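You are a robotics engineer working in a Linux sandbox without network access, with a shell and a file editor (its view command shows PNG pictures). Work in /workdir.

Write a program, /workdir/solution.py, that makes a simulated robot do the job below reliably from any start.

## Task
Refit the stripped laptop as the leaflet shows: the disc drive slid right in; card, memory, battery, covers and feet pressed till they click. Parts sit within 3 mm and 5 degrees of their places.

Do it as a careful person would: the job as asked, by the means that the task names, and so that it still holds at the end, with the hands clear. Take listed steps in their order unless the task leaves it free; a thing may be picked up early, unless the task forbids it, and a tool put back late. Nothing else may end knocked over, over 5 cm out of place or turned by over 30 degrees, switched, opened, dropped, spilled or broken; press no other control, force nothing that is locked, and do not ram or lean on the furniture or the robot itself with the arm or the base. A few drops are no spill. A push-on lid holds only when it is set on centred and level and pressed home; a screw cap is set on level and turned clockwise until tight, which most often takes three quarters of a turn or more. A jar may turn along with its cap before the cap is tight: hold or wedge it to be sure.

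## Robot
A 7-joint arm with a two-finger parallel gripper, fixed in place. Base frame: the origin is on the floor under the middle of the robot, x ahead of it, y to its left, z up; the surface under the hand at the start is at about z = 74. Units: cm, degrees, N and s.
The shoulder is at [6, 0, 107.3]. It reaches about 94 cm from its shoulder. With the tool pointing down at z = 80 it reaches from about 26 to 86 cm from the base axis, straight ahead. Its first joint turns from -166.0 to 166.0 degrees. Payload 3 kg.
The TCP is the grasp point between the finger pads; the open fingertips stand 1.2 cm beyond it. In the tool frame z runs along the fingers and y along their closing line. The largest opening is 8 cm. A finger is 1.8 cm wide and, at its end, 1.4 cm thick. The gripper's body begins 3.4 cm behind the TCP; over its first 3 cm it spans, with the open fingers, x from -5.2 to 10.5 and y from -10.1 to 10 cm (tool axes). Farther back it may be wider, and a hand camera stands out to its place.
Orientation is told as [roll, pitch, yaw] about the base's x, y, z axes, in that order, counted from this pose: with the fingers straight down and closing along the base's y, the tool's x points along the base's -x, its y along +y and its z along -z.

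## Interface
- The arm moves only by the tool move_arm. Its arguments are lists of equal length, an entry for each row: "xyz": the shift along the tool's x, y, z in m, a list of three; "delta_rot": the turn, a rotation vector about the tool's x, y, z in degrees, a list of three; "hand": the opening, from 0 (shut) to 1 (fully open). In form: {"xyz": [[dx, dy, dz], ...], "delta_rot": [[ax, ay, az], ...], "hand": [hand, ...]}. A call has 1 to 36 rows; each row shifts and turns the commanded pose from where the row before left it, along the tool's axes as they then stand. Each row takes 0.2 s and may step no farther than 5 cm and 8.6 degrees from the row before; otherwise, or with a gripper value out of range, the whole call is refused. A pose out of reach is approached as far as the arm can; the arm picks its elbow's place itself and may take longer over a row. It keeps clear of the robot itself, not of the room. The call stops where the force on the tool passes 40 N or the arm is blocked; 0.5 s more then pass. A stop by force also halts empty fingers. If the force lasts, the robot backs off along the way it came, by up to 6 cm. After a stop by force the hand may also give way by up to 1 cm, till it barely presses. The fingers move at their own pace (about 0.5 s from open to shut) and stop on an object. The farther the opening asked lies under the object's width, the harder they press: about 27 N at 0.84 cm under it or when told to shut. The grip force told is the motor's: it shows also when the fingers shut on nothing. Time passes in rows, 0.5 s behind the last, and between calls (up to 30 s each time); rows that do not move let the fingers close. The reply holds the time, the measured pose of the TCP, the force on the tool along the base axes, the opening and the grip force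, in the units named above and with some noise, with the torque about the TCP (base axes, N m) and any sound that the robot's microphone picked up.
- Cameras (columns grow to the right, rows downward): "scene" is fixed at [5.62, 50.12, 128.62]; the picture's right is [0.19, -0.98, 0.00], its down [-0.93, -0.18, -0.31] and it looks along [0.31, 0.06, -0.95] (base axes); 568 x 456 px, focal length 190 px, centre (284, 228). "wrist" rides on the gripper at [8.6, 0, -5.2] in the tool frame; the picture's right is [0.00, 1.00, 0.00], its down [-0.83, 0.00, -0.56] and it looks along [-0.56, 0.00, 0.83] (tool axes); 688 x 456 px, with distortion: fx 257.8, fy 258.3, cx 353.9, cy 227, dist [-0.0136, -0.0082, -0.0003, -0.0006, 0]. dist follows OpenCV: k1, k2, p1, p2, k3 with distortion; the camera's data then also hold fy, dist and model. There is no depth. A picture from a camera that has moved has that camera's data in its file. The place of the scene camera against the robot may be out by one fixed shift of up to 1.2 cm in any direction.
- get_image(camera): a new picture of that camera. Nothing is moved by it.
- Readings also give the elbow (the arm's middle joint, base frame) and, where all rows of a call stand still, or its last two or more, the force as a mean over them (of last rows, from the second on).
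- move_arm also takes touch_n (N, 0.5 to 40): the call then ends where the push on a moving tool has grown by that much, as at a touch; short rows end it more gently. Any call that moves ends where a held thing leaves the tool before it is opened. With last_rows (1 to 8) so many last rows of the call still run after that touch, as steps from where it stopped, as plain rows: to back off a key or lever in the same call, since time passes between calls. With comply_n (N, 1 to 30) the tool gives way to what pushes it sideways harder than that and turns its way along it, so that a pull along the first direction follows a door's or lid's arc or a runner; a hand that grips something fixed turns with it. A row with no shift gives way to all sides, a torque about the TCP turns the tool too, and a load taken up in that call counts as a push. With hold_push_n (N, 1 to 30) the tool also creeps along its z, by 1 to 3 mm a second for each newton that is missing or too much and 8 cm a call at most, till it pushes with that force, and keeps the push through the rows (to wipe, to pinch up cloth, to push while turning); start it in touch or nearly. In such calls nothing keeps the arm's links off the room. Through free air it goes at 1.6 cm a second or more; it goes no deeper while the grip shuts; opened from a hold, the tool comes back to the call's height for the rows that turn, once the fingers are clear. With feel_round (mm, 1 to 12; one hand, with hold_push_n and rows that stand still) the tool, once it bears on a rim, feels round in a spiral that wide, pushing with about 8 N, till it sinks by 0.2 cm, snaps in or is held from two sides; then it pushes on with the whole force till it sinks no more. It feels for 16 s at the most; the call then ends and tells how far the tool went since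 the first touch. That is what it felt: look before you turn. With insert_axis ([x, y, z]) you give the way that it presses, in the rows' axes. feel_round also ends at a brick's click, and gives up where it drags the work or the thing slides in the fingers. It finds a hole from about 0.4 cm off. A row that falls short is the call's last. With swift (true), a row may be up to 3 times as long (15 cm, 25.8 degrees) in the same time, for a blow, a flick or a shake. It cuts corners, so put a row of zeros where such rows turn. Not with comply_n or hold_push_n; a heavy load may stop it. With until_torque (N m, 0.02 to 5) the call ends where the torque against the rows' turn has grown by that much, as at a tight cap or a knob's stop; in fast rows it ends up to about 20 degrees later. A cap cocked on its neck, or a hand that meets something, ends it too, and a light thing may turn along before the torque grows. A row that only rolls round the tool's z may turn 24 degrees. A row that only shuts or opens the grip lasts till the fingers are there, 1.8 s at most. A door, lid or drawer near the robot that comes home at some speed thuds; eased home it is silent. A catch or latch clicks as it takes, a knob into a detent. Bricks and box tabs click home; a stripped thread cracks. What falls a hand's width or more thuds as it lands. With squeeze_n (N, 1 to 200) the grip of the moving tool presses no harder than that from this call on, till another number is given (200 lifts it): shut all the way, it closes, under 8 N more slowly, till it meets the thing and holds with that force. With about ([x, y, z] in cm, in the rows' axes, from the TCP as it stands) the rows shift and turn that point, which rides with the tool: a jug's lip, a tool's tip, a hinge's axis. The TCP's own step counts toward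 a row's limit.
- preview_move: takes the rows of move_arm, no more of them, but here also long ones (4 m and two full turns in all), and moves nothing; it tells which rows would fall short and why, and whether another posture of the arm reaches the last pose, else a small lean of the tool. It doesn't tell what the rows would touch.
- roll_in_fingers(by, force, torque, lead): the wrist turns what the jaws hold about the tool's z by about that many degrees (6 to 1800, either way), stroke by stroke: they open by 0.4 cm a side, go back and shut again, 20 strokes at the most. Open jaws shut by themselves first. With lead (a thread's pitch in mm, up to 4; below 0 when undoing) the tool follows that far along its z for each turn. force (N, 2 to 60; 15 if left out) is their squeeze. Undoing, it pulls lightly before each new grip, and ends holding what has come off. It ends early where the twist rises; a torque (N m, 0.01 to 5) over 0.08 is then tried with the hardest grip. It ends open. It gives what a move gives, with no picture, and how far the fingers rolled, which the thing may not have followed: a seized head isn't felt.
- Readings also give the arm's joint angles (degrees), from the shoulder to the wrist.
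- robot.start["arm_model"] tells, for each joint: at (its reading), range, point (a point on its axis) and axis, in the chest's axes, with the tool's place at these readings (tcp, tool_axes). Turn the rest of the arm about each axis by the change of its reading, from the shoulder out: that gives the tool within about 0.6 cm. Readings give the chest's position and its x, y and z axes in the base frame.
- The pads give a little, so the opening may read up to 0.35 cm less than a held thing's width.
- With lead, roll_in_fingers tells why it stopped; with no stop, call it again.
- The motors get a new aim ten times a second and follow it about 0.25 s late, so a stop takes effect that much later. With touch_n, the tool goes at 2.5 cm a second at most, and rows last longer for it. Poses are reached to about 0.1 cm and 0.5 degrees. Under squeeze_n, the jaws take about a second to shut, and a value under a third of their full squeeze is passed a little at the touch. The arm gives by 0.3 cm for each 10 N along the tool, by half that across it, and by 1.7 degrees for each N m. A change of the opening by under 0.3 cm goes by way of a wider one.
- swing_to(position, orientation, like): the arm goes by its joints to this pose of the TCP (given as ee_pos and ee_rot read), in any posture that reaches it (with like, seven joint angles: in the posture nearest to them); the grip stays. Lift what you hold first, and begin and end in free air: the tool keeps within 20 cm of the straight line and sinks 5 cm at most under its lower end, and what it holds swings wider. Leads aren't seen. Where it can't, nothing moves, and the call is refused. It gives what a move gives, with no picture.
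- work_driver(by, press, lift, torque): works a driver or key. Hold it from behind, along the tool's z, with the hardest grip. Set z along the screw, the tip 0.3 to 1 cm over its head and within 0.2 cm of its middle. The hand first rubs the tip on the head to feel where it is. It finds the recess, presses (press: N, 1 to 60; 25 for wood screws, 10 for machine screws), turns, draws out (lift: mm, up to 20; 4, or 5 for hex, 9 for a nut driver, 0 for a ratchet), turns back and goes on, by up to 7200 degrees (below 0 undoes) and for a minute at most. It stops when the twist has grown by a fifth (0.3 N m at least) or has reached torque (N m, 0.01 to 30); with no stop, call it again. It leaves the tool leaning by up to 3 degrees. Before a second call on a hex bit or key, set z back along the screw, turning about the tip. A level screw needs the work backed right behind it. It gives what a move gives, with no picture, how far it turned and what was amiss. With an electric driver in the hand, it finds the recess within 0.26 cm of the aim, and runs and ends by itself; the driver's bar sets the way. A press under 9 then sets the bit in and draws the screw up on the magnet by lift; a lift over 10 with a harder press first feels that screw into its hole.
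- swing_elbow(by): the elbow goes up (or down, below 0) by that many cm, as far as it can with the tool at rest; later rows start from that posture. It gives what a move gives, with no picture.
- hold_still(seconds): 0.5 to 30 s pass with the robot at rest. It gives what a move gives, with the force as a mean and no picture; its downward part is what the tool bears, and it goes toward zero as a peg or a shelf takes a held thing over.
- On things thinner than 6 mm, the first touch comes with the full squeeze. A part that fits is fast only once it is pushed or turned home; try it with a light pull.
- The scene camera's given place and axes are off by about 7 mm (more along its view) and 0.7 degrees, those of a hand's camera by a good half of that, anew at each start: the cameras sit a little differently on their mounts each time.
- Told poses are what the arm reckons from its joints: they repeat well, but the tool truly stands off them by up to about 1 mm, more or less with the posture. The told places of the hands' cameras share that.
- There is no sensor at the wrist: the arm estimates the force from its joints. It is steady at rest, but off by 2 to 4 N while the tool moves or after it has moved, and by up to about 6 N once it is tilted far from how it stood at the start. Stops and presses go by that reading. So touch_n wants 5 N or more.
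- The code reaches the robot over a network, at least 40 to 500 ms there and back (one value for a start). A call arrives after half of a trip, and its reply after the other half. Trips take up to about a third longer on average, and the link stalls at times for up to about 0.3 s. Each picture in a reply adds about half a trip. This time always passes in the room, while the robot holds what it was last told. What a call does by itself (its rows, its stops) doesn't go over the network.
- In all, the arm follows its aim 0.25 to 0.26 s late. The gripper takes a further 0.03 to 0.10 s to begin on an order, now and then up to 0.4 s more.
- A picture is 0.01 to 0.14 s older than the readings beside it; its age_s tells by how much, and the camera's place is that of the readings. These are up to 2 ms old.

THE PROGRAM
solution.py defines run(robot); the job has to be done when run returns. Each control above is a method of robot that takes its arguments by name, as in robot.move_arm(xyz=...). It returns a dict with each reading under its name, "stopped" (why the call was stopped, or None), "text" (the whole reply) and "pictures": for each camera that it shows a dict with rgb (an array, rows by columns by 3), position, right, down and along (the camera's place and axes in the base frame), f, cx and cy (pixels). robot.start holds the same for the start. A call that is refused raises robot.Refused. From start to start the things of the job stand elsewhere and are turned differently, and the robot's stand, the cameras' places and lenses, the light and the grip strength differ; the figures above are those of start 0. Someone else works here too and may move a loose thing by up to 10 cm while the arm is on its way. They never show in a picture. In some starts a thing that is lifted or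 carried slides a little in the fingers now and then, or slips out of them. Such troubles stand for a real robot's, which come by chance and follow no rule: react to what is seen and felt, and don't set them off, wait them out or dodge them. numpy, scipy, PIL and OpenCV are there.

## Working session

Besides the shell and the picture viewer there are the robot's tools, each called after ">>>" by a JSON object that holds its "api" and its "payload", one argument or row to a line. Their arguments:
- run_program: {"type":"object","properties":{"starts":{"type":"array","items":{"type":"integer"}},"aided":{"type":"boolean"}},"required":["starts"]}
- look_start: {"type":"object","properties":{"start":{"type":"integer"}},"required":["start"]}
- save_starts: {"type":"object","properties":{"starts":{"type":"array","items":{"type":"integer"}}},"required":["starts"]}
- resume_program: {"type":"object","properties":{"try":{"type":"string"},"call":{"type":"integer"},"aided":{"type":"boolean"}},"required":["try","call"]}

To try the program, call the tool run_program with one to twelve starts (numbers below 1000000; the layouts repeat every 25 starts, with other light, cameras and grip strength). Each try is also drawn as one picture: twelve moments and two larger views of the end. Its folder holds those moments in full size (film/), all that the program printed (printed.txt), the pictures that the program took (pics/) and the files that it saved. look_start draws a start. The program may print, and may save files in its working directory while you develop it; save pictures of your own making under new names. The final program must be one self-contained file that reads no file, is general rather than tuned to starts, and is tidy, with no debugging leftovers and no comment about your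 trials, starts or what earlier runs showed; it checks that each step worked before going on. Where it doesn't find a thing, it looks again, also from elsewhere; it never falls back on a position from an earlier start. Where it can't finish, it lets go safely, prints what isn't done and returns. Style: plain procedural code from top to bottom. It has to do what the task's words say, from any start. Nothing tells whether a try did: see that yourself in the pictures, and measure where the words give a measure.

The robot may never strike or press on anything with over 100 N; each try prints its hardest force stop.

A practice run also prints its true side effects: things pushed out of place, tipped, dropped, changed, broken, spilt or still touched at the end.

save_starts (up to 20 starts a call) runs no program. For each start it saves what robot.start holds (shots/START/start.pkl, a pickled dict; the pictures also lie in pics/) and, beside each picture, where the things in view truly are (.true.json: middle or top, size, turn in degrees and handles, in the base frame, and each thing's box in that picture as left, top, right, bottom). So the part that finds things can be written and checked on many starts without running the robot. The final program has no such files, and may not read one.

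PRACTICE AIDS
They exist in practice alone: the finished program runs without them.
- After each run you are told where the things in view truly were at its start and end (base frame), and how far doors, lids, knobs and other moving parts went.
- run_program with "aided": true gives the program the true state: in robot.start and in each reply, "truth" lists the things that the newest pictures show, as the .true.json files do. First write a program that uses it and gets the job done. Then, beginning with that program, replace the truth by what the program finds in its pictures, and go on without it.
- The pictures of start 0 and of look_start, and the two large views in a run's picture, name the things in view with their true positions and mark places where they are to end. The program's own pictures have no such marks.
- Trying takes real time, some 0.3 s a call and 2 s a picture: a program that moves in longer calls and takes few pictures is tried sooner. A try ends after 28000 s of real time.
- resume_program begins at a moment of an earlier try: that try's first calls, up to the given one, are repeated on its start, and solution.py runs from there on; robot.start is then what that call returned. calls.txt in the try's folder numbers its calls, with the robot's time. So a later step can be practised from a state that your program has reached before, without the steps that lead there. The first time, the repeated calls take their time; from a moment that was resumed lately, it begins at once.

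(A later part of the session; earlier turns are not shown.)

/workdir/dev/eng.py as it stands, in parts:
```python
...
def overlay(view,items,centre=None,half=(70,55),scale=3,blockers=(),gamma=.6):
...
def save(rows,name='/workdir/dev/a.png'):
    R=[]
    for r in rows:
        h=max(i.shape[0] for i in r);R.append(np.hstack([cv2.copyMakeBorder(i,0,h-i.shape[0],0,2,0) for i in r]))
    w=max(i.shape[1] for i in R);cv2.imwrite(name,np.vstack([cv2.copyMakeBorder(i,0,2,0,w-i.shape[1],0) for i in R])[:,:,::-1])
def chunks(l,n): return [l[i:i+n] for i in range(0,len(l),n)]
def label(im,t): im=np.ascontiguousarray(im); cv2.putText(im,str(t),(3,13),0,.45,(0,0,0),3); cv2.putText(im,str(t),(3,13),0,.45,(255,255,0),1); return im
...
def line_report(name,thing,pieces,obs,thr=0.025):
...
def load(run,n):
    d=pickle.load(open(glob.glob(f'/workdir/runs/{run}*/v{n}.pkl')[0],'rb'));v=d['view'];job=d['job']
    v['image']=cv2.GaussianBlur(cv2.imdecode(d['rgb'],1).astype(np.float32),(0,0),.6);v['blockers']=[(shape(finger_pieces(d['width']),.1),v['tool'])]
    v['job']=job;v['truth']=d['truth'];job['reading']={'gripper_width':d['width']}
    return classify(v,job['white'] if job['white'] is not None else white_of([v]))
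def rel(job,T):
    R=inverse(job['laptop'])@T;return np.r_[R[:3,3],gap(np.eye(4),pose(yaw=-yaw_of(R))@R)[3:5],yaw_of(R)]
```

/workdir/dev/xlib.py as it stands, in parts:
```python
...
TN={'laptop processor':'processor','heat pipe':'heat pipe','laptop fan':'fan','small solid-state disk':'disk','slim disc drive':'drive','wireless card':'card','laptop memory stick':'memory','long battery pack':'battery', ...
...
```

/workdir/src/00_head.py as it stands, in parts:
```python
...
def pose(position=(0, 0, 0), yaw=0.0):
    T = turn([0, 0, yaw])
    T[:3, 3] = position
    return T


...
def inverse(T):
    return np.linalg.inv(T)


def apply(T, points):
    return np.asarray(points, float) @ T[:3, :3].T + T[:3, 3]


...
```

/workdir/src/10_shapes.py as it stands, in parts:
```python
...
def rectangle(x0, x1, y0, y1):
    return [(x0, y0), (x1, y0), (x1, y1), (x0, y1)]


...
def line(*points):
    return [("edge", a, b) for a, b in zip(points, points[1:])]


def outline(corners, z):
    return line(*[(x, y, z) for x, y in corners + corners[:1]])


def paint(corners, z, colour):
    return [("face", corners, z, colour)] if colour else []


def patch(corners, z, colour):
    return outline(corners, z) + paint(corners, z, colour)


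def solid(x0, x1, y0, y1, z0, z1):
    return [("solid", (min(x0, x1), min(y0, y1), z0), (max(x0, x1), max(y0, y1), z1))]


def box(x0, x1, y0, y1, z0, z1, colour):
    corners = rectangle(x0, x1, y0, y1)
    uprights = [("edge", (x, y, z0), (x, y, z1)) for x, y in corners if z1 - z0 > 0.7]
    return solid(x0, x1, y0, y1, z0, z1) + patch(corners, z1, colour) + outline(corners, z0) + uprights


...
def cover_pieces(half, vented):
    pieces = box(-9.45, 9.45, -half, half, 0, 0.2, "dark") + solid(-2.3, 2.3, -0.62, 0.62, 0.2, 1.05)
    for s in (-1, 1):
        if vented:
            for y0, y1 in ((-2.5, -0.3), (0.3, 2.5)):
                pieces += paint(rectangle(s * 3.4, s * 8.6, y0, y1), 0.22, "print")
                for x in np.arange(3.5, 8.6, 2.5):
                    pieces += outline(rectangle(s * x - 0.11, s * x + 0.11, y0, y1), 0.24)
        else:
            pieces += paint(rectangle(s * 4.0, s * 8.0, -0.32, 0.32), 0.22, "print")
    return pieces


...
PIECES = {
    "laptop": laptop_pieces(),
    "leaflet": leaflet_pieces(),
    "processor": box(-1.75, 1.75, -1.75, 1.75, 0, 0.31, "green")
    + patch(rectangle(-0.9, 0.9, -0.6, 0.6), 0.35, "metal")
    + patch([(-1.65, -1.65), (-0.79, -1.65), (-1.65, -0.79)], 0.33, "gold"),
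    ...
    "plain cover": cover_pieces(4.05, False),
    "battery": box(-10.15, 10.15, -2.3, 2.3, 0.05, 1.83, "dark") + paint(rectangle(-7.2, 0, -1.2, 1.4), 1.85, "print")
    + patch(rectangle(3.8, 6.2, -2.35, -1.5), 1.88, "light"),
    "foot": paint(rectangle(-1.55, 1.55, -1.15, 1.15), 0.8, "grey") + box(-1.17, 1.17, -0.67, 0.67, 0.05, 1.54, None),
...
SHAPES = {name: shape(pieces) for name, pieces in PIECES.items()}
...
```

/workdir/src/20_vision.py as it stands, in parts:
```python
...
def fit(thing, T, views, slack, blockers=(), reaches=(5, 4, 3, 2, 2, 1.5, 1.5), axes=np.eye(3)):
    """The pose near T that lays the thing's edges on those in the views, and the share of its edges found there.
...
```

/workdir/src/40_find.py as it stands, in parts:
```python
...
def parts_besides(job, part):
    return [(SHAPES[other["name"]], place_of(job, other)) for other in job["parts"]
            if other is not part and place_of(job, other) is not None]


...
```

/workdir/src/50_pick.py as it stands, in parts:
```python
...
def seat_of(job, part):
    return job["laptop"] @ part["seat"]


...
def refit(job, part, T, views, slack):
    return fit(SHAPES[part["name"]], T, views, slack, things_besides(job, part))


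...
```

View /workdir/dev/a.png

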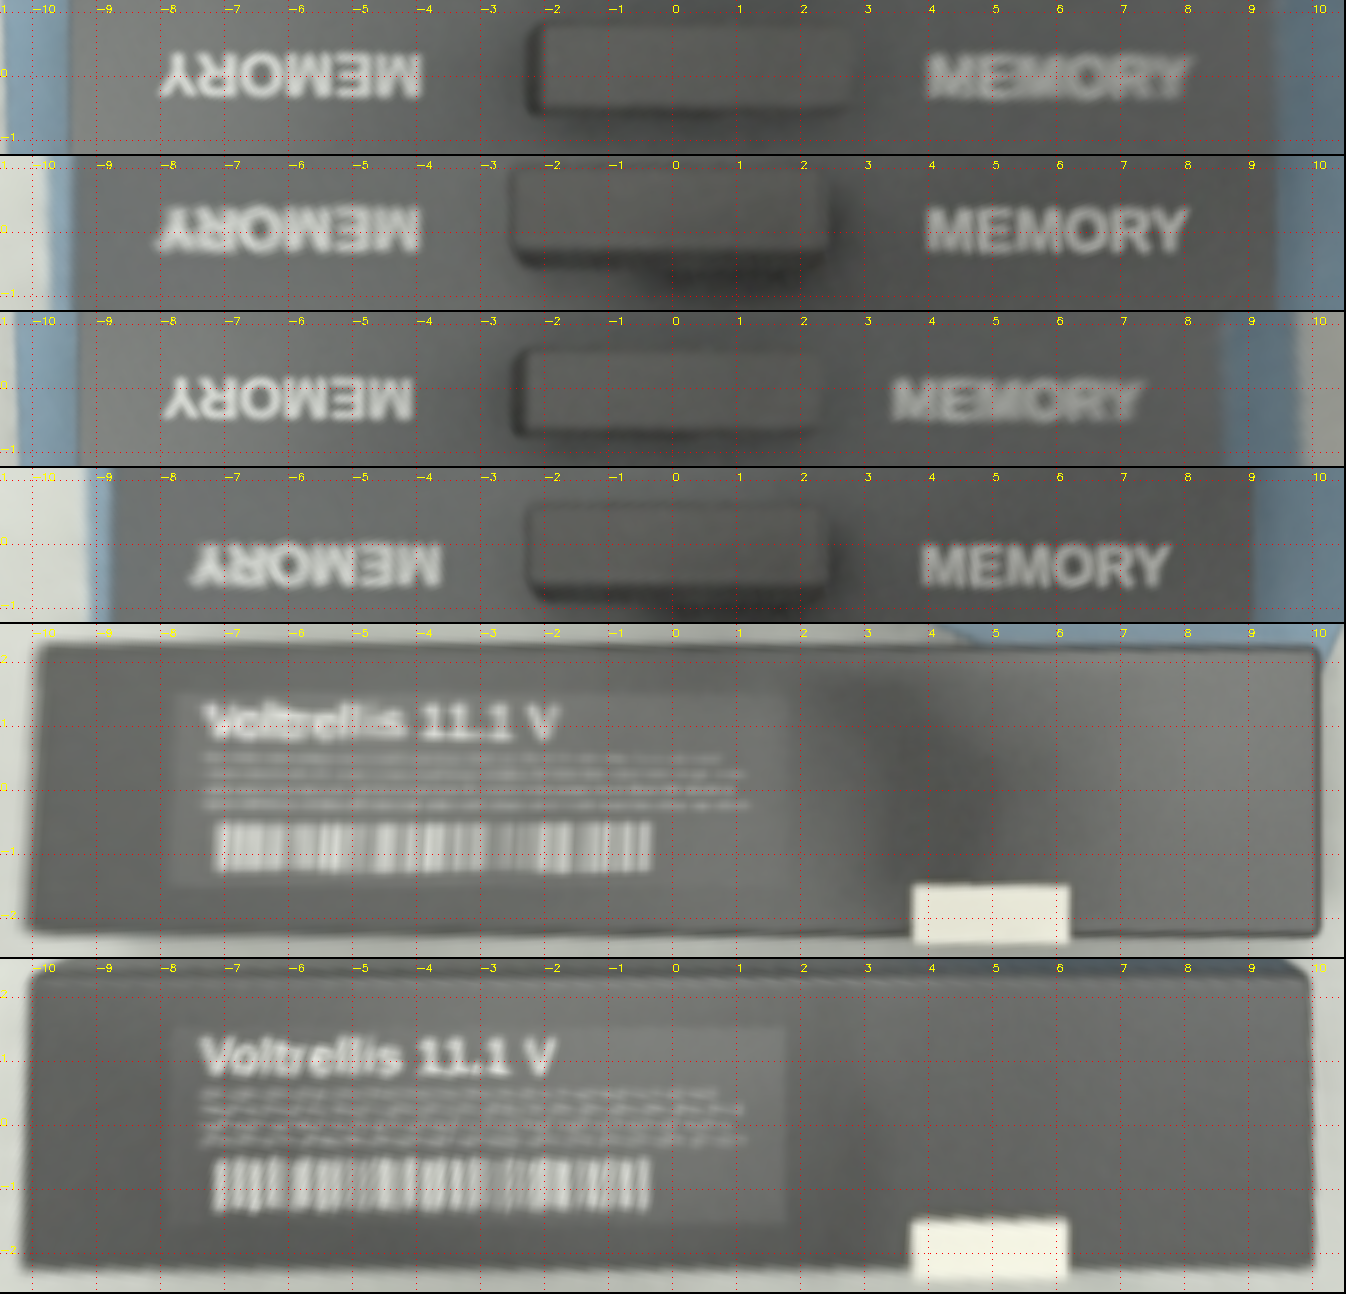

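```bash
cd /workdir && python3 - <<'EOF'
s=open('src/10_shapes.py').read()
s=s.replace("""            pieces += paint(rectangle(s * 4.0, s * 8.0, -0.32, 0.32), 0.22, "print")
""","""            pieces += paint(rectangle(s * 4.0, s * 8.0, -0.32, 0.32), 0.22, "print")
            pieces += line((s * 7.4, 0.34, 0.22), (s * 3.96, 0.34, 0.22), (s * 3.96, -0.34, 0.22), (s * 7.4, -0.34, 0.22))
""")
s=s.replace("""solid(-2.3, 2.3, -0.62, 0.62, 0.2, 1.05)
""","""solid(-2.3, 2.3, -0.62, 0.62, 0.2, 1.05)
    pieces += outline(rectangle(-2.35, 2.35, -0.65, 0.65), 1.05)
""")
s=s.replace("""box(-10.15, 10.15, -2.3, 2.3, 0.05, 1.83, "dark") + paint(rectangle(-7.2, 0, -1.2, 1.4), 1.85, "print")
    + patch(rectangle(3.8, 6.2, -2.35, -1.5), 1.88, "light"),""","""box(-10.15, 10.15, -2.3, 2.3, 0.05, 1.83, "dark") + paint(rectangle(-7.2, 0, -1.2, 1.4), 1.85, "print")
    + patch(rectangle(3.8, 6.2, -2.4, -1.5), 1.88, "light") + outline(rectangle(-7.18, -0.33, -1.3, -0.52), 1.88),""")
open('src/10_shapes.py','w').write(s)
EOF
cat > /tmp/b.py <<'EOF'
exec(open('/workdir/dev/eng.py').read())
V=[load('014',n) for n in (24,27,471,474)]
hov=sorted(int(f.split('v')[-1][:-4]) for f in glob.glob('runs/014_start21/v*.pkl'));V.append(load('014',[h for h in hov if h>474][0]))
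job=V[3]['job'];p=job['parts'][10]
for t in V[2]['truth']+load('014',296)['truth']:
    if t['name'] in TN: print(t['name'],t['size'],t['tilt'],apply(inverse(job['laptop']),t['centre']),t['foot_top_z'])
T,s=fit(SHAPES['battery'],p['pose'],V,[.5,.5,.5,3,3,3]);print(rel(job,T),s,apply(inverse(job['laptop'])@T,[0,0,.95]))
line_report('b',SHAPES['battery'],PIECES['battery'],[(v,T,[]) for v in V],0.01)
save([[overlay(v,[(SHAPES['battery'],T)],apply(T,[x,0,1]),half=(56,56),scale=3) for v in V[1:]] for x in(-8.5,8)])
V=[load('014',n) for n in (462,465)];job=V[1]['job'];p=job['parts'][9]
for z in (0,.2,.4): T,s=refit(job,p,seat_of(job,p)@pose([0,0,z]),V,[.2,.2,.2,4,4,3]);print(rel(job,T),s)
EOF
python3 /tmp/b.py
```

```text
laptop processor [3.5, 3.5, 0.3] 0 [0.75 1.25 2.1 ] [75.9, 76.3]
heat pipe [16.0, 4.9, 1.2] 0 [5.84 1.99 2.3 ] [75.7, 76.9]
laptop fan [4.8, 4.8, 1.0] 0 [11.26  0.53  2.2 ] [75.7, 76.7]
small solid-state disk [7.8, 5.4, 0.8] 0 [38.18 -2.47  1.7 ] [75.3, 76.1]
slim disc drive [13.4, 13.2, 1.4] 0 [-10.61  -3.63   2.1 ] [75.4, 76.8]
wireless card [2.7, 3.0, 0.3] 0 [-9.74 -0.42  3.4 ] [77.2, 77.5]
laptop memory stick [3.0, 6.8, 0.3] 0 [ 0.51 -6.95  2.4 ] [76.3, 76.6]
laptop memory stick [3.0, 6.8, 0.3] 7 [ 5.71 -6.91  2.6 ] [76.3, 76.9]
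long battery pack [20.4, 4.7, 1.9] 2 [-49.09  -7.61   1.1 ] [74.0, 76.3]
vented bay cover [18.9, 7.3, 1.1] 0 [6.55 1.3  3.5 ] [77.0, 78.1]
plain bay cover [18.9, 8.1, 1.1] 0 [ 6.61 -6.9   3.6 ] [77.1, 78.2]
push-in foot [2.4, 1.4, 1.6] 0 [ 45.93 -10.01   0.8 ] [74.0, 75.6]
push-in foot [2.4, 1.4, 1.6] 0 [27.83  4.65  1.1 ] [74.3, 75.9]
laptop processor [3.5, 3.5, 0.3] 0 [0.75 1.35 2.1 ] [75.9, 76.3]
heat pipe [16.0, 4.9, 1.2] 0 [5.84 2.09 2.3 ] [75.7, 76.9]
laptop fan [4.8, 4.8, 1.0] 0 [11.25  0.73  2.2 ] [75.7, 76.7]
small solid-state disk [7.8, 5.4, 0.8] 0 [38.18 -2.37  4.2 ] [77.8, 78.6]
slim disc drive [13.4, 13.2, 1.4] 0 [-28.09  -7.06   2.2 ] [75.5, 76.9]
wireless card [2.7, 3.0, 0.3] 0 [-9.74 -0.42  3.4 ] [77.2, 77.5]
laptop memory stick [3.0, 6.8, 0.3] 0 [ 0.61 -6.85  2.4 ] [76.3, 76.6]
laptop memory stick [3.0, 6.8, 0.3] 7 [ 5.81 -6.81  2.6 ] [76.3, 76.9]
long battery pack [20.4, 4.7, 1.9] 2 [-49.09  -7.61   1.1 ] [74.0, 76.3]
vented bay cover [18.9, 7.3, 1.1] 0 [-28.29   6.14   1.8 ] [75.3, 76.4]
plain bay cover [18.9, 8.1, 1.1] 0 [30.36 13.47  1.8 ] [75.3, 76.4]
push-in foot [2.4, 1.4, 1.6] 0 [ 45.93 -10.01   0.8 ] [74.0, 75.6]
push-in foot [2.4, 1.4, 1.6] 0 [27.83  4.65  1.1 ] [74.3, 75.9]
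stripped laptop [33.4, 22.8, 3.2] 0 [-0.04  0.15  1.6 ] [74.0, 77.2]
[-48.96  -7.56   0.17   2.53  -0.81 -67.06] 0.8668924937264637 [-49.    -7.57   1.12]
   b [-10.15  -2.3    1.83] [10.15 -2.3   1.83] d [-0.   -0.01 -0.02] n 188 sup 0.89
   b [10.15 -2.3   1.83] [10.15  2.3   1.83] d [ 0.01 -0.   -0.06] n 45 sup 0.87
   b [10.15  2.3   1.83] [-10.15   2.3    1.83] d [ 0.   -0.01  0.05] n 196 sup 0.72
   b [-10.15   2.3    1.83] [-10.15  -2.3    1.83] d [0.02 0.   0.02] n 75 sup 0.90
   b [10.15  2.3   0.05] [-10.15   2.3    0.05] d [ 0.   -0.02 -0.02] n 121 sup 0.98
   b [10.15  2.3   0.05] [10.15  2.3   1.83] d [-0.03 -0.03 -0.  ] n 16 sup 0.99
   b [-10.15   2.3    0.05] [-10.15   2.3    1.83] d [-0.   -0.03 -0.  ] n 24 sup 0.99
   b [ 3.8  -2.4   1.88] [ 6.2  -2.4   1.88] d [-0.    0.01  0.01] n 48 sup 0.97
   b [ 3.8  -1.5   1.88] [ 3.8  -2.4   1.88] d [-0.02 -0.   -0.01] n 16 sup 0.74
   b [-7.18 -1.3   1.88] [-0.33 -1.3   1.88] d [0.   0.03 0.03] n 95 sup 0.98
   b [-0.33 -1.3   1.88] [-0.33 -0.52  1.88] d [-0.01  0.   -0.01] n 15 sup 0.80
   b [-0.33 -0.52  1.88] [-7.18 -0.52  1.88] d [ 0.   -0.    0.02] n 95 sup 0.98
   b [-7.18 -0.52  1.88] [-7.18 -1.3   1.88] d [ 0.03  0.   -0.02] n 15 sup 0.79
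[ 6.61 -6.97  3.08 -0.18 -0.17 -0.1 ] 0.5124041349599309
[ 6.6  -7.    3.17 -1.08  0.33  0.02] 0.5048219843464029
[ 6.66 -7.02  3.36  2.39  0.05 -0.  ] 0.5149151133794009
```

View /workdir/dev/a.png

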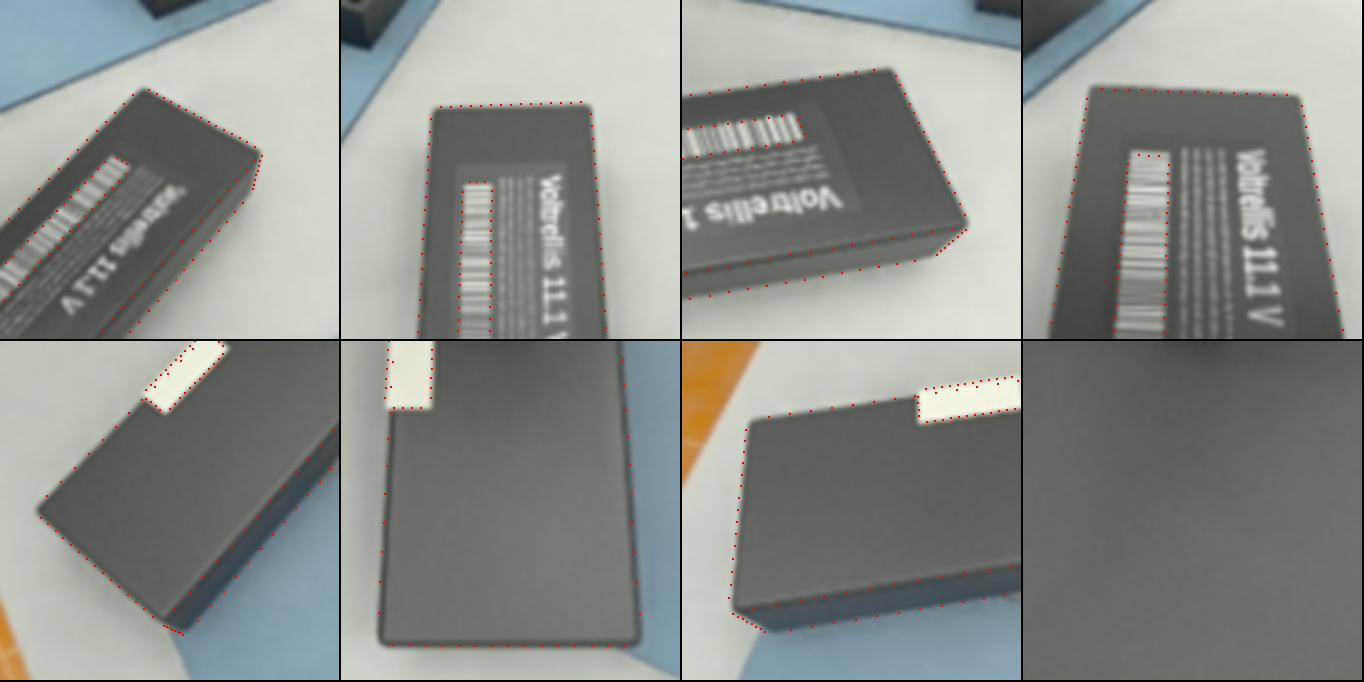

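```bash
cd /workdir && cat > dev/cv.py <<'EOF'
exec(open('/workdir/dev/eng.py').read())
# usage: cv.py run x,y,z half n1 n2 ...   (O=1 draws the parts)
c=eval(sys.argv[2]);h=int(sys.argv[3]);out=[]
for n in sys.argv[4:]:
    v=load(sys.argv[1],n);job=v['job'];items=parts_besides(job,None) if os.environ.get('O') else []
    out.append(label(overlay(v,items,apply(job['laptop'],c),half=(h,int(h*.75)),scale=225/h),n))
save(chunks(out,3))
EOF
python3 dev/cv.py 014 3,-7,2.4 130 226 237 240 263 271 274; python3 - <<'EOF'
exec(open('/workdir/dev/eng.py').read())
for n in (237,240,243,261,263,271):
    v=load('014',n);print(n,[(apply(inverse(v['job']['laptop']),t['centre']),t['tilt'],t['foot_top_z']) for t in v['truth'] if 'memory' in t['name']])
EOF
```

```text
237 [(array([23.53, -3.32,  1.4 ]), 0, [75.3, 75.6]), (array([ 5.14, -6.97,  2.6 ]), 0, [76.4, 76.7])]
240 [(array([23.53, -3.32,  1.4 ]), 0, [75.3, 75.6]), (array([ 5.14, -6.97,  2.6 ]), 0, [76.4, 76.7])]
243 [(array([23.54, -3.28,  1.4 ]), 0, [75.3, 75.6]), (array([ 5.15, -6.93,  2.6 ]), 0, [76.4, 76.7])]
261 [(array([ 0.55, -7.04,  6.2 ]), 0, [80.1, 80.4]), (array([ 5.15, -6.93,  2.6 ]), 0, [76.4, 76.7])]
263 [(array([ 0.64, -7.05,  3.6 ]), 0, [77.4, 77.7]), (array([ 5.14, -6.94,  2.6 ]), 0, [76.4, 76.7])]
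271 [(array([ 0.52, -6.97,  2.4 ]), 0, [76.3, 76.6]), (array([ 5.72, -6.96,  2.6 ]), 7, [76.3, 76.9])]
```

View /workdir/dev/a.png

```text
The path /workdir/dev/a.png does not exist. Please provide a valid path.
```

```bash
cd /workdir && wc -l src/*.py dev/*.py && cat src/00_head.py src/10_shapes.py
```

```text
    70 src/00_head.py
   219 src/10_shapes.py
    96 src/20_vision.py
   158 src/25_colour.py
   236 src/30_motion.py
   214 src/40_find.py
   157 src/50_pick.py
    91 src/60_place.py
    79 src/70_drive.py
    15 src/90_run.py
    44 dev/ba.py
    27 dev/ba2.py
     7 dev/cv.py
    82 dev/dbg.py
    12 dev/e1.py
    34 dev/e2.py
    35 dev/e3.py
    15 dev/e4.py
    34 dev/e5.py
    26 dev/e6.py
    33 dev/e7.py
    15 dev/e8.py
    19 dev/e9.py
    60 dev/eng.py
    12 dev/f1.py
    15 dev/f2.py
    17 dev/k1.py
    79 dev/lib0.py
    60 dev/og.py
    10 dev/sh.py
    14 dev/sheet.py
     3 dev/sv.py
    22 dev/tab.py
    17 dev/tab2.py
    29 dev/vis0.py
    31 dev/xlib.py
  2087 total
"""Refits the stripped laptop in the order of its leaflet.

Lengths are in cm, angles in degrees, and poses are 4 x 4 matrices in the base frame. The laptop's frame lies on the
bench under its middle, with x to the right and y toward the battery bay, as in the leaflet's view from above. A part's
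frame lies in its underside and has the laptop's axes once the part is fitted.
"""
import cv2
import numpy as np
from scipy.spatial.transform import Rotation

BENCH = 74.0  # the height of the bench, roughly
TRIES = 7  # for each part


# ---------------------------------------------------------------- poses

def pose(position=(0, 0, 0), yaw=0.0):
    T = turn([0, 0, yaw])
    T[:3, 3] = position
    return T


def turn(vector, about=(0, 0, 0)):
    T = np.eye(4)
    T[:3, :3] = cv2.Rodrigues(np.radians(np.asarray(vector, float)))[0]
    T[:3, 3] = about - T[:3, :3] @ about
    return T


def inverse(T):
    return np.linalg.inv(T)


def apply(T, points):
    return np.asarray(points, float) @ T[:3, :3].T + T[:3, 3]


def raised(T, height):
    return pose([0, 0, height]) @ T


def wrap(angle, period=360.0):
    return (angle + period / 2) % period - period / 2


def yaw_of(T):
    return np.degrees(np.arctan2(T[1, 0] - T[0, 1], T[0, 0] + T[1, 1]))


def tilt_of(T):
    return np.degrees(np.arccos(np.clip(T[2, 2], -1, 1)))


def gap(A, B):
    """The shift and the rotation vector, along the base axes, that lead from pose A to pose B."""
    return np.r_[B[:3, 3] - A[:3, 3], Rotation.from_matrix(B[:3, :3] @ A[:3, :3].T).as_rotvec(degrees=True)]


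def moved(T, step):
    return pose(step[:3]) @ turn(step[3:], T[:3, 3]) @ T


def length(vector):
    return float(np.linalg.norm(vector))


def grid(*ticks):
    return np.stack(np.meshgrid(*ticks), -1).reshape(-1, len(ticks))


# ---------------------------------------------------------------- shapes

COLOURS = ("dark", "print", "light", "metal", "green", "gold", "copper", "blue", "grey")


def rectangle(x0, x1, y0, y1):
    return [(x0, y0), (x1, y0), (x1, y1), (x0, y1)]


def circle(x, y, radius):
    return [(x + radius * np.cos(a), y + radius * np.sin(a)) for a in np.arange(20) * np.pi / 10]


def line(*points):
    return [("edge", a, b) for a, b in zip(points, points[1:])]


def outline(corners, z):
    return line(*[(x, y, z) for x, y in corners + corners[:1]])


def paint(corners, z, colour):
    return [("face", corners, z, colour)] if colour else []


def patch(corners, z, colour):
    return outline(corners, z) + paint(corners, z, colour)


def solid(x0, x1, y0, y1, z0, z1):
    return [("solid", (min(x0, x1), min(y0, y1), z0), (max(x0, x1), max(y0, y1), z1))]


def box(x0, x1, y0, y1, z0, z1, colour):
    corners = rectangle(x0, x1, y0, y1)
    uprights = [("edge", (x, y, z0), (x, y, z1)) for x, y in corners if z1 - z0 > 0.7]
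    return solid(x0, x1, y0, y1, z0, z1) + patch(corners, z1, colour) + outline(corners, z0) + uprights


def colour_spots(faces):
    """Groups of spots, round a thing and then on each of its colours as seen from above: points, colour and weight."""
    corners = np.concatenate([face[0] for face in faces])
    rim = float(np.clip(0.12 * np.ptp(corners, axis=0).min(), 0.6, 2.0))
    low, scale = corners.min(0) - 2 * rim, 12 / rim
    labels = np.zeros(((corners.max(0) + 2 * rim - low) * scale).astype(int)[::-1], np.uint8)
    for number, face in enumerate(faces):
        cv2.fillPoly(labels, [np.round((face[0] - low) * scale).astype(np.int32)], number + 1)
    even = cv2.morphologyEx(labels, cv2.MORPH_GRADIENT, np.ones((3, 3))) == 0
    colours = np.array([-1] + [COLOURS.index(face[2]) for face in faces])[labels]
    heights = np.array([faces[0][1]] + [face[1] for face in faces])[labels]
    groups = []
    for colour in np.unique(colours):
        y, x = np.nonzero(even & (colours == colour) & (cv2.dilate(labels, np.ones((25, 25))) > 0))
        points = np.c_[low + np.c_[x, y] / scale, heights[y, x]]
        groups.append((np.random.default_rng(0).permutation(points)[:int(np.clip(len(x) ** 0.5, 10, 48))], colour, len(x) ** 0.3))
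    total = sum(weight for _, _, weight in groups[1:])
    return [(groups[0][0], COLOURS.index(faces[0][2]), 0.7)] + [(p, c, weight / total) for p, c, weight in groups[1:]]


def shape(pieces, spacing=0.2):
    """Points along a thing's edges, the boxes that make its bulk, and spots of its colours."""
    points, tangents, lines = [], [], []
    for number, (_, a, b) in enumerate(p for p in pieces if p[0] == "edge"):
        along = np.subtract(b, a)
        count = max(1, int(min(length(along) / spacing, 8 + length(along) / spacing / 3)))
        points += [a + along * (i + 1) / (count + 1) for i in range(count)]
        tangents += [along / length(along)] * count
        lines += [number] * count
    faces = [p[1:] for p in pieces if p[0] == "face"]
    return {"points": np.array(points).reshape(-1, 3), "tangents": np.array(tangents).reshape(-1, 3),
            "lines": np.array(lines, int), "spots": colour_spots(faces) if faces else None,
            "solids": np.array([p[1:] for p in pieces if p[0] == "solid"], float).reshape(-1, 2, 3)}


def laptop_pieces():
    top, ledge = 3.2, 2.95
    pieces = paint(rectangle(-16.7, 16.7, -11.4, 11.4), top, "dark") + solid(-16.66, 16.66, -11.38, 11.38, 0, 1.38)
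    pieces += line((-16.67, -10.4, top), (-16.67, 10.4, top)) + line((16.67, -10.4, top), (16.67, 10.4, top))
    pieces += line((-15.7, -11.38, top), (15.7, -11.38, top)) + line((-10.2, 11.38, 1.38), (10.2, 11.38, 1.38))
    pieces += solid(-16.66, -2.9, -11.38, 5.2, 1, top) + solid(16.1, 16.66, -11.38, 5.2, 1, top)
    pieces += solid(-2.9, -2.6, -11.1, 4.9, 1, ledge) + solid(15.8, 16.1, -11.1, 4.9, 1, ledge)
    for y0, y1, inner0, inner1 in ((-11.38, -11.1, -11.38, -10.8), (-2.9, -2.5, -3.2, -2.2), (4.9, 5.2, 4.6, 5.2)):
        pieces += solid(-2.9, 16.1, y0, y1, 1, top) + solid(-2.9, 16.1, inner0, inner1, 1, ledge)
    for s in (-1, 1):
        rim = [(15.7, 11.38), (10.25, 11.38), (10.25, 6.62), (2.2, 6.62), (2.2, 5.2), (0, 5.2)]
        pieces += line(*[(s * x, y, top) for x, y in rim])
        pieces += solid(s * 10.25, s * 16.66, 5.2, 11.38, 1, top) + solid(s * 2.2, s * 10.25, 5.2, 6.62, 1, top)
        pieces += outline(rectangle(s * 12.27, s * 14.73, 8.07, 9.53), top)
    for y0, y1 in ((-11.1, -2.9), (-2.5, 4.9)):
        pieces += outline(rectangle(-2.9, 16.1, y0, y1), top)
        pieces += patch(rectangle(-2.6, 15.8, y0 + 0.3, y1 - 0.3), ledge, "blue")
    pieces += patch(rectangle(-13.12, -7.3, -8.71, -6.47), 3.24, "light")
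    pieces += patch(rectangle(-1.26, 2.86, -0.85, 3.25), 2.23, "light")
    pieces += patch(rectangle(5.2, 7.4, -1.5, 0.9), 2.2, "dark") + line((4.6, 1.47, 2.46), (8.0, 1.47, 2.46))
    for s in (-1, 1):
        pieces += solid(0.8 + s * 1.8, 0.8 + s * 2.06, -0.85, 3.25, 1.7, 2.23)
        pieces += solid(4.6, 8.0, s * 1.57 - 0.3, s * 1.77 - 0.3, 1.7, 2.46)
        for t in (-1, 1):
            pieces += solid(0.8 + s * 1.1, 0.8 + s * 2.06, 1.2 + t * 1.8, 1.2 + t * 2.05, 1.7, 2.23)
            pieces += solid(6.3 + s * 1.42, 6.3 + s * 1.65, t * 1.05 - 0.3, t * 1.57 - 0.3, 1.7, 2.55)
    for x in (0.6, 5.2):
        pieces += patch(rectangle(x - 1.0, x + 1.3, -10.0, -4.0), 2.31, "dark")
        pieces += line((x - 1.33, -10, 2.32), (x - 1.33, -4, 2.32)) + line((x - 1.8, -8.7, 2.3), (x - 1.8, -5.3, 2.3))
        pieces += solid(x - 1.8, x + 1.8, -10.68, -10.45, 1.7, 2.75) + solid(x - 1.8, x + 1.8, -3.55, -3.32, 1.7, 2.75)
    pieces += patch(rectangle(8.4, 14.8, -9.3, -4.7), 2.06, "dark") + solid(7.42, 7.62, -9.9, -4.1, 1.7, 2.55)
    return pieces


def leaflet_pieces():
    """The leaflet's lowest row of pictures, in the plane of its sheet."""
    pieces = paint(rectangle(-21, 21, 0, 9.4), 0, "dark") + patch(rectangle(-21, 21, 0, 9.4), 0, "light")
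    pieces += outline(rectangle(-20.1, -12.1, 0.85, 9.4), 0) + outline(rectangle(4.2, 20.2, 0.85, 9.4), 0)
    pieces += patch([(-18.2, 1.6), (-12.6, 3.2), (-14, 6.5), (-19.7, 4.9)], 0, "print")
    pieces += patch([(-7.3, 1.2), (1.5, 3.8), (-0.7, 8.7), (-9.5, 6.2)], 0, "dark")
    return pieces + patch(rectangle(7.2, 17.3, 1.3, 8.0), 0, "dark") + solid(-21.5, 21.5, -1, 12, -0.1, 0)


def memory_pieces():
    pieces = box(-1.5, 1.5, -3.38, 3.38, 0, 0.26, "green") + paint(rectangle(-1.5, -1.18, -3.23, 3.23), 0.27, "gold")
    pieces += line((-1.18, -3.2, 0.27), (-1.18, 3.2, 0.27))
    for x in (-0.53, 0.76):
        for y in (-2.4, -0.9, 0.9, 2.4):
            pieces += patch(rectangle(x - 0.46, x + 0.46, y - 0.62, y + 0.61), 0.31, "dark")
    return pieces


def pipe_pieces():
    tube = [(1.5, -0.45), (2.35, -0.45), (4.4, 2.15), (8.3, 2.15), (8.3, 3.05), (3.95, 3.05), (1.9, 0.45), (1.5, 0.45)]
    pieces = box(-2.85, 2.85, -1.79, 1.79, 0.56, 0.75, "copper") + solid(-1.5, 1.5, -1.75, 1.75, 0.55, 1.12)
    pieces += line(*[(x, y, 1.12) for x, y in [(1.5, 1.75), (-1.5, 1.75), (-1.5, -1.75), (1.5, -1.75)] + tube[:4]])
    pieces += line(*[(x, y, 1.12) for x, y in tube[4:] + [(1.5, 1.75)]]) + paint(tube, 1.12, "copper")
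    pieces += line((4.4, 2.15, 0.88), (8.3, 2.15, 0.88)) + line((4.4, 3.05, 0.88), (8.3, 3.05, 0.88))
    pieces += solid(4.0, 8.3, 2.15, 3.05, 0.88, 1.12) + box(8.32, 13.08, 2.1, 3.08, 0.02, 1.15, "copper")
    return pieces + outline(circle(-2.35, 1.2, 0.27)[::2], 0.75) + outline(circle(2.35, -1.2, 0.27)[::2], 0.75)


def cover_pieces(half, vented):
    pieces = box(-9.45, 9.45, -half, half, 0, 0.2, "dark") + solid(-2.3, 2.3, -0.62, 0.62, 0.2, 1.05)
    pieces += outline(rectangle(-2.35, 2.35, -0.65, 0.65), 1.05)
    for s in (-1, 1):
        if vented:
            for y0, y1 in ((-2.5, -0.3), (0.3, 2.5)):
                pieces += paint(rectangle(s * 3.4, s * 8.6, y0, y1), 0.22, "print")
                for x in np.arange(3.5, 8.6, 2.5):
                    pieces += outline(rectangle(s * x - 0.11, s * x + 0.11, y0, y1), 0.24)
        else:
            pieces += paint(rectangle(s * 4.0, s * 8.0, -0.32, 0.32), 0.22, "print")
            pieces += line((s * 7.4, 0.34, 0.22), (s * 3.96, 0.34, 0.22), (s * 3.96, -0.34, 0.22), (s * 7.4, -0.34, 0.22))
    return pieces


def finger_pieces(opening):
    """The fingers in the tool frame: the edges of their pads that face the camera, and their bulk."""
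    pieces = solid(-3.2, 2.2, -10, 10, -6, -3.9)
    for s in (-1, 1):
        y = opening / 2
        pieces += line((0.9, s * (y + 0.3), 0.94), (0.9, s * (y + 0.85), 0.94))
        pieces += line((0.9, s * (y + 0.94), 0.75), (0.9, s * (y + 0.94), -0.55))
        pieces += line((-0.9, s * (y + 0.35), -0.57), (-0.9, s * (y + 0.8), -0.57))
        pieces += solid(-0.95, 0.95, s * (y - 0.05), s * (y + 1.5), -0.75, 1.27)
        pieces += solid(-1.1, 1.1, s * (y + 0.7), s * (y + 2.8), -3.6, -0.6)
        pieces += solid(-1.1, 1.1, s * y, s * (y + 2.8), -3.6, -2.6)
    return pieces


PIECES = {
    "laptop": laptop_pieces(),
    "leaflet": leaflet_pieces(),
    "processor": box(-1.75, 1.75, -1.75, 1.75, 0, 0.31, "green")
    + patch(rectangle(-0.9, 0.9, -0.6, 0.6), 0.35, "metal")
    + patch([(-1.65, -1.65), (-0.79, -1.65), (-1.65, -0.79)], 0.33, "gold"),
    "fan": box(-2.36, 2.36, -2.36, 2.36, 0.05, 0.92, "dark") + patch(circle(0, 0, 0.92), 1.02, "light"),
    "heat pipe": pipe_pieces(),
    "card": box(-1.35, 1.35, -1.5, 1.5, 0, 0.3, "green") + patch(rectangle(-1.1, 1.1, -0.78, 1.22), 0.32, "light")
    + paint(rectangle(-1.2, 1.2, -1.5, -1.2), 0.31, "gold") + line((-1.2, -1.2, 0.31), (1.2, -1.2, 0.31)),
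    "memory": memory_pieces(),
    "disk": box(-3.89, 3.89, -2.69, 2.69, 0.04, 0.78, "metal") + patch(rectangle(-3.25, 2.35, -2.1, 2.1), 0.8, "light")
    + paint(rectangle(-2.9, 2.0, -1.8, 1.8), 0.8, "metal") + paint(rectangle(3.4, 3.9, -1.9, 1.9), 0.8, "dark")
    + line((3.9, -1.9, 0.8), (3.4, -1.9, 0.8), (3.4, 1.9, 0.8), (3.9, 1.9, 0.8)),
    "drive": box(-6.08, 6.67, -6.38, 6.38, 0.02, 1.27, "metal") + box(-6.67, -6.1, -6.58, 6.58, 0, 1.4, "dark")
    + patch(rectangle(-2.6, 3.2, -3.92, 3.92), 1.3, "light") + paint(rectangle(-2.4, 2.8, -3.6, 3.6), 1.3, "metal")
    + patch(rectangle(0.44, 1.66, -3.58, 3.58), 1.3, "gold"),
    "vented cover": cover_pieces(3.65, True),
    "plain cover": cover_pieces(4.05, False),
    "battery": box(-10.15, 10.15, -2.3, 2.3, 0.05, 1.83, "dark") + paint(rectangle(-7.2, 0, -1.2, 1.4), 1.85, "print")
    + patch(rectangle(3.8, 6.2, -2.4, -1.5), 1.88, "light") + outline(rectangle(-7.18, -0.33, -1.3, -0.52), 1.88),
    "foot": paint(rectangle(-1.55, 1.55, -1.15, 1.15), 0.8, "grey") + box(-1.17, 1.17, -0.67, 0.67, 0.05, 1.54, None),
}
SHAPES = {name: shape(pieces) for name, pieces in PIECES.items()}

# The leaflet's steps: each part, and where its frame belongs in the laptop's.
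STEPS = [("processor", (0.8, 1.2, 1.96)), ("fan", (11.4, 0.4, 1.7)), ("heat pipe", (0.8, 1.2, 1.7)),
         ("card", (6.3, -0.3, 2.2)), ("memory", (5.2, -7, 2.3)), ("memory", (0.6, -7, 2.3)),
         ("disk", (11.6, -7, 2.06)), ("drive", (-10.5, -3.6, 1.47)),
         ("vented cover", (6.6, 1.2, 2.97)), ("plain cover", (6.6, -7, 2.97)), ("battery", (0, 9.02, 1.38)),
         ("foot", (13.5, 8.8, 2.72)), ("foot", (-13.5, 8.8, 2.72))]

# Where a part can be gripped, best first: x, y, height of the fingertips, yaw of the hand, width there.
GRIPS = {
    "processor": [(0, 0, 0.03, 0, 3.5), (0, 0, 0.03, 90, 3.5)],
    "fan": [(0, 0, 0.6, 90, 4.8), (0, 0, 0.6, 0, 4.8)],
    "heat pipe": [(0.5, 0, 0.6, 0, 3.6), (0, -1.0, 0.3, 90, 5.7), (9.4, 2.6, 0.2, 0, 1.0), (12, 2.6, 0.2, 0, 1.0)],
    "card": [(0, 0, 0.03, 90, 2.7), (0, 0, 0.03, 0, 3.0)],
    "memory": [(0, 0, 0.03, 90, 3.0), (0, 0, 0.03, 0, 6.76)],
    "disk": [(0, 0, 0.5, 0, 5.4)],
    "drive": [(-6.38, -7.33, 0.1, 90, 0.55), (-6.38, 7.33, 0.1, -90, 0.55)],
    "vented cover": [(0, 0, 0.3, 0, 1.4)],
    "plain cover": [(0, 0, 0.3, 0, 1.4)],
    "battery": [(0, 0, 1.2, 0, 4.75), (0, 0, 0.4, 0, 4.75)],
    "foot": [(0, 0, 0.65, 90, 2.4), (0, 0, 0.65, 0, 1.4)],
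}

# The parts that click home, with the height of the face to press on.
CLICKS = {"card": 0.32, "memory": 0.3, "vented cover": 1.08, "plain cover": 1.08, "battery": 1.86, "foot": 1.6}

# The turn about its upright that leaves a part looking and fitting the same.
TURNS = {"fan": 90, "vented cover": 180, "plain cover": 180, "foot": 180}
```

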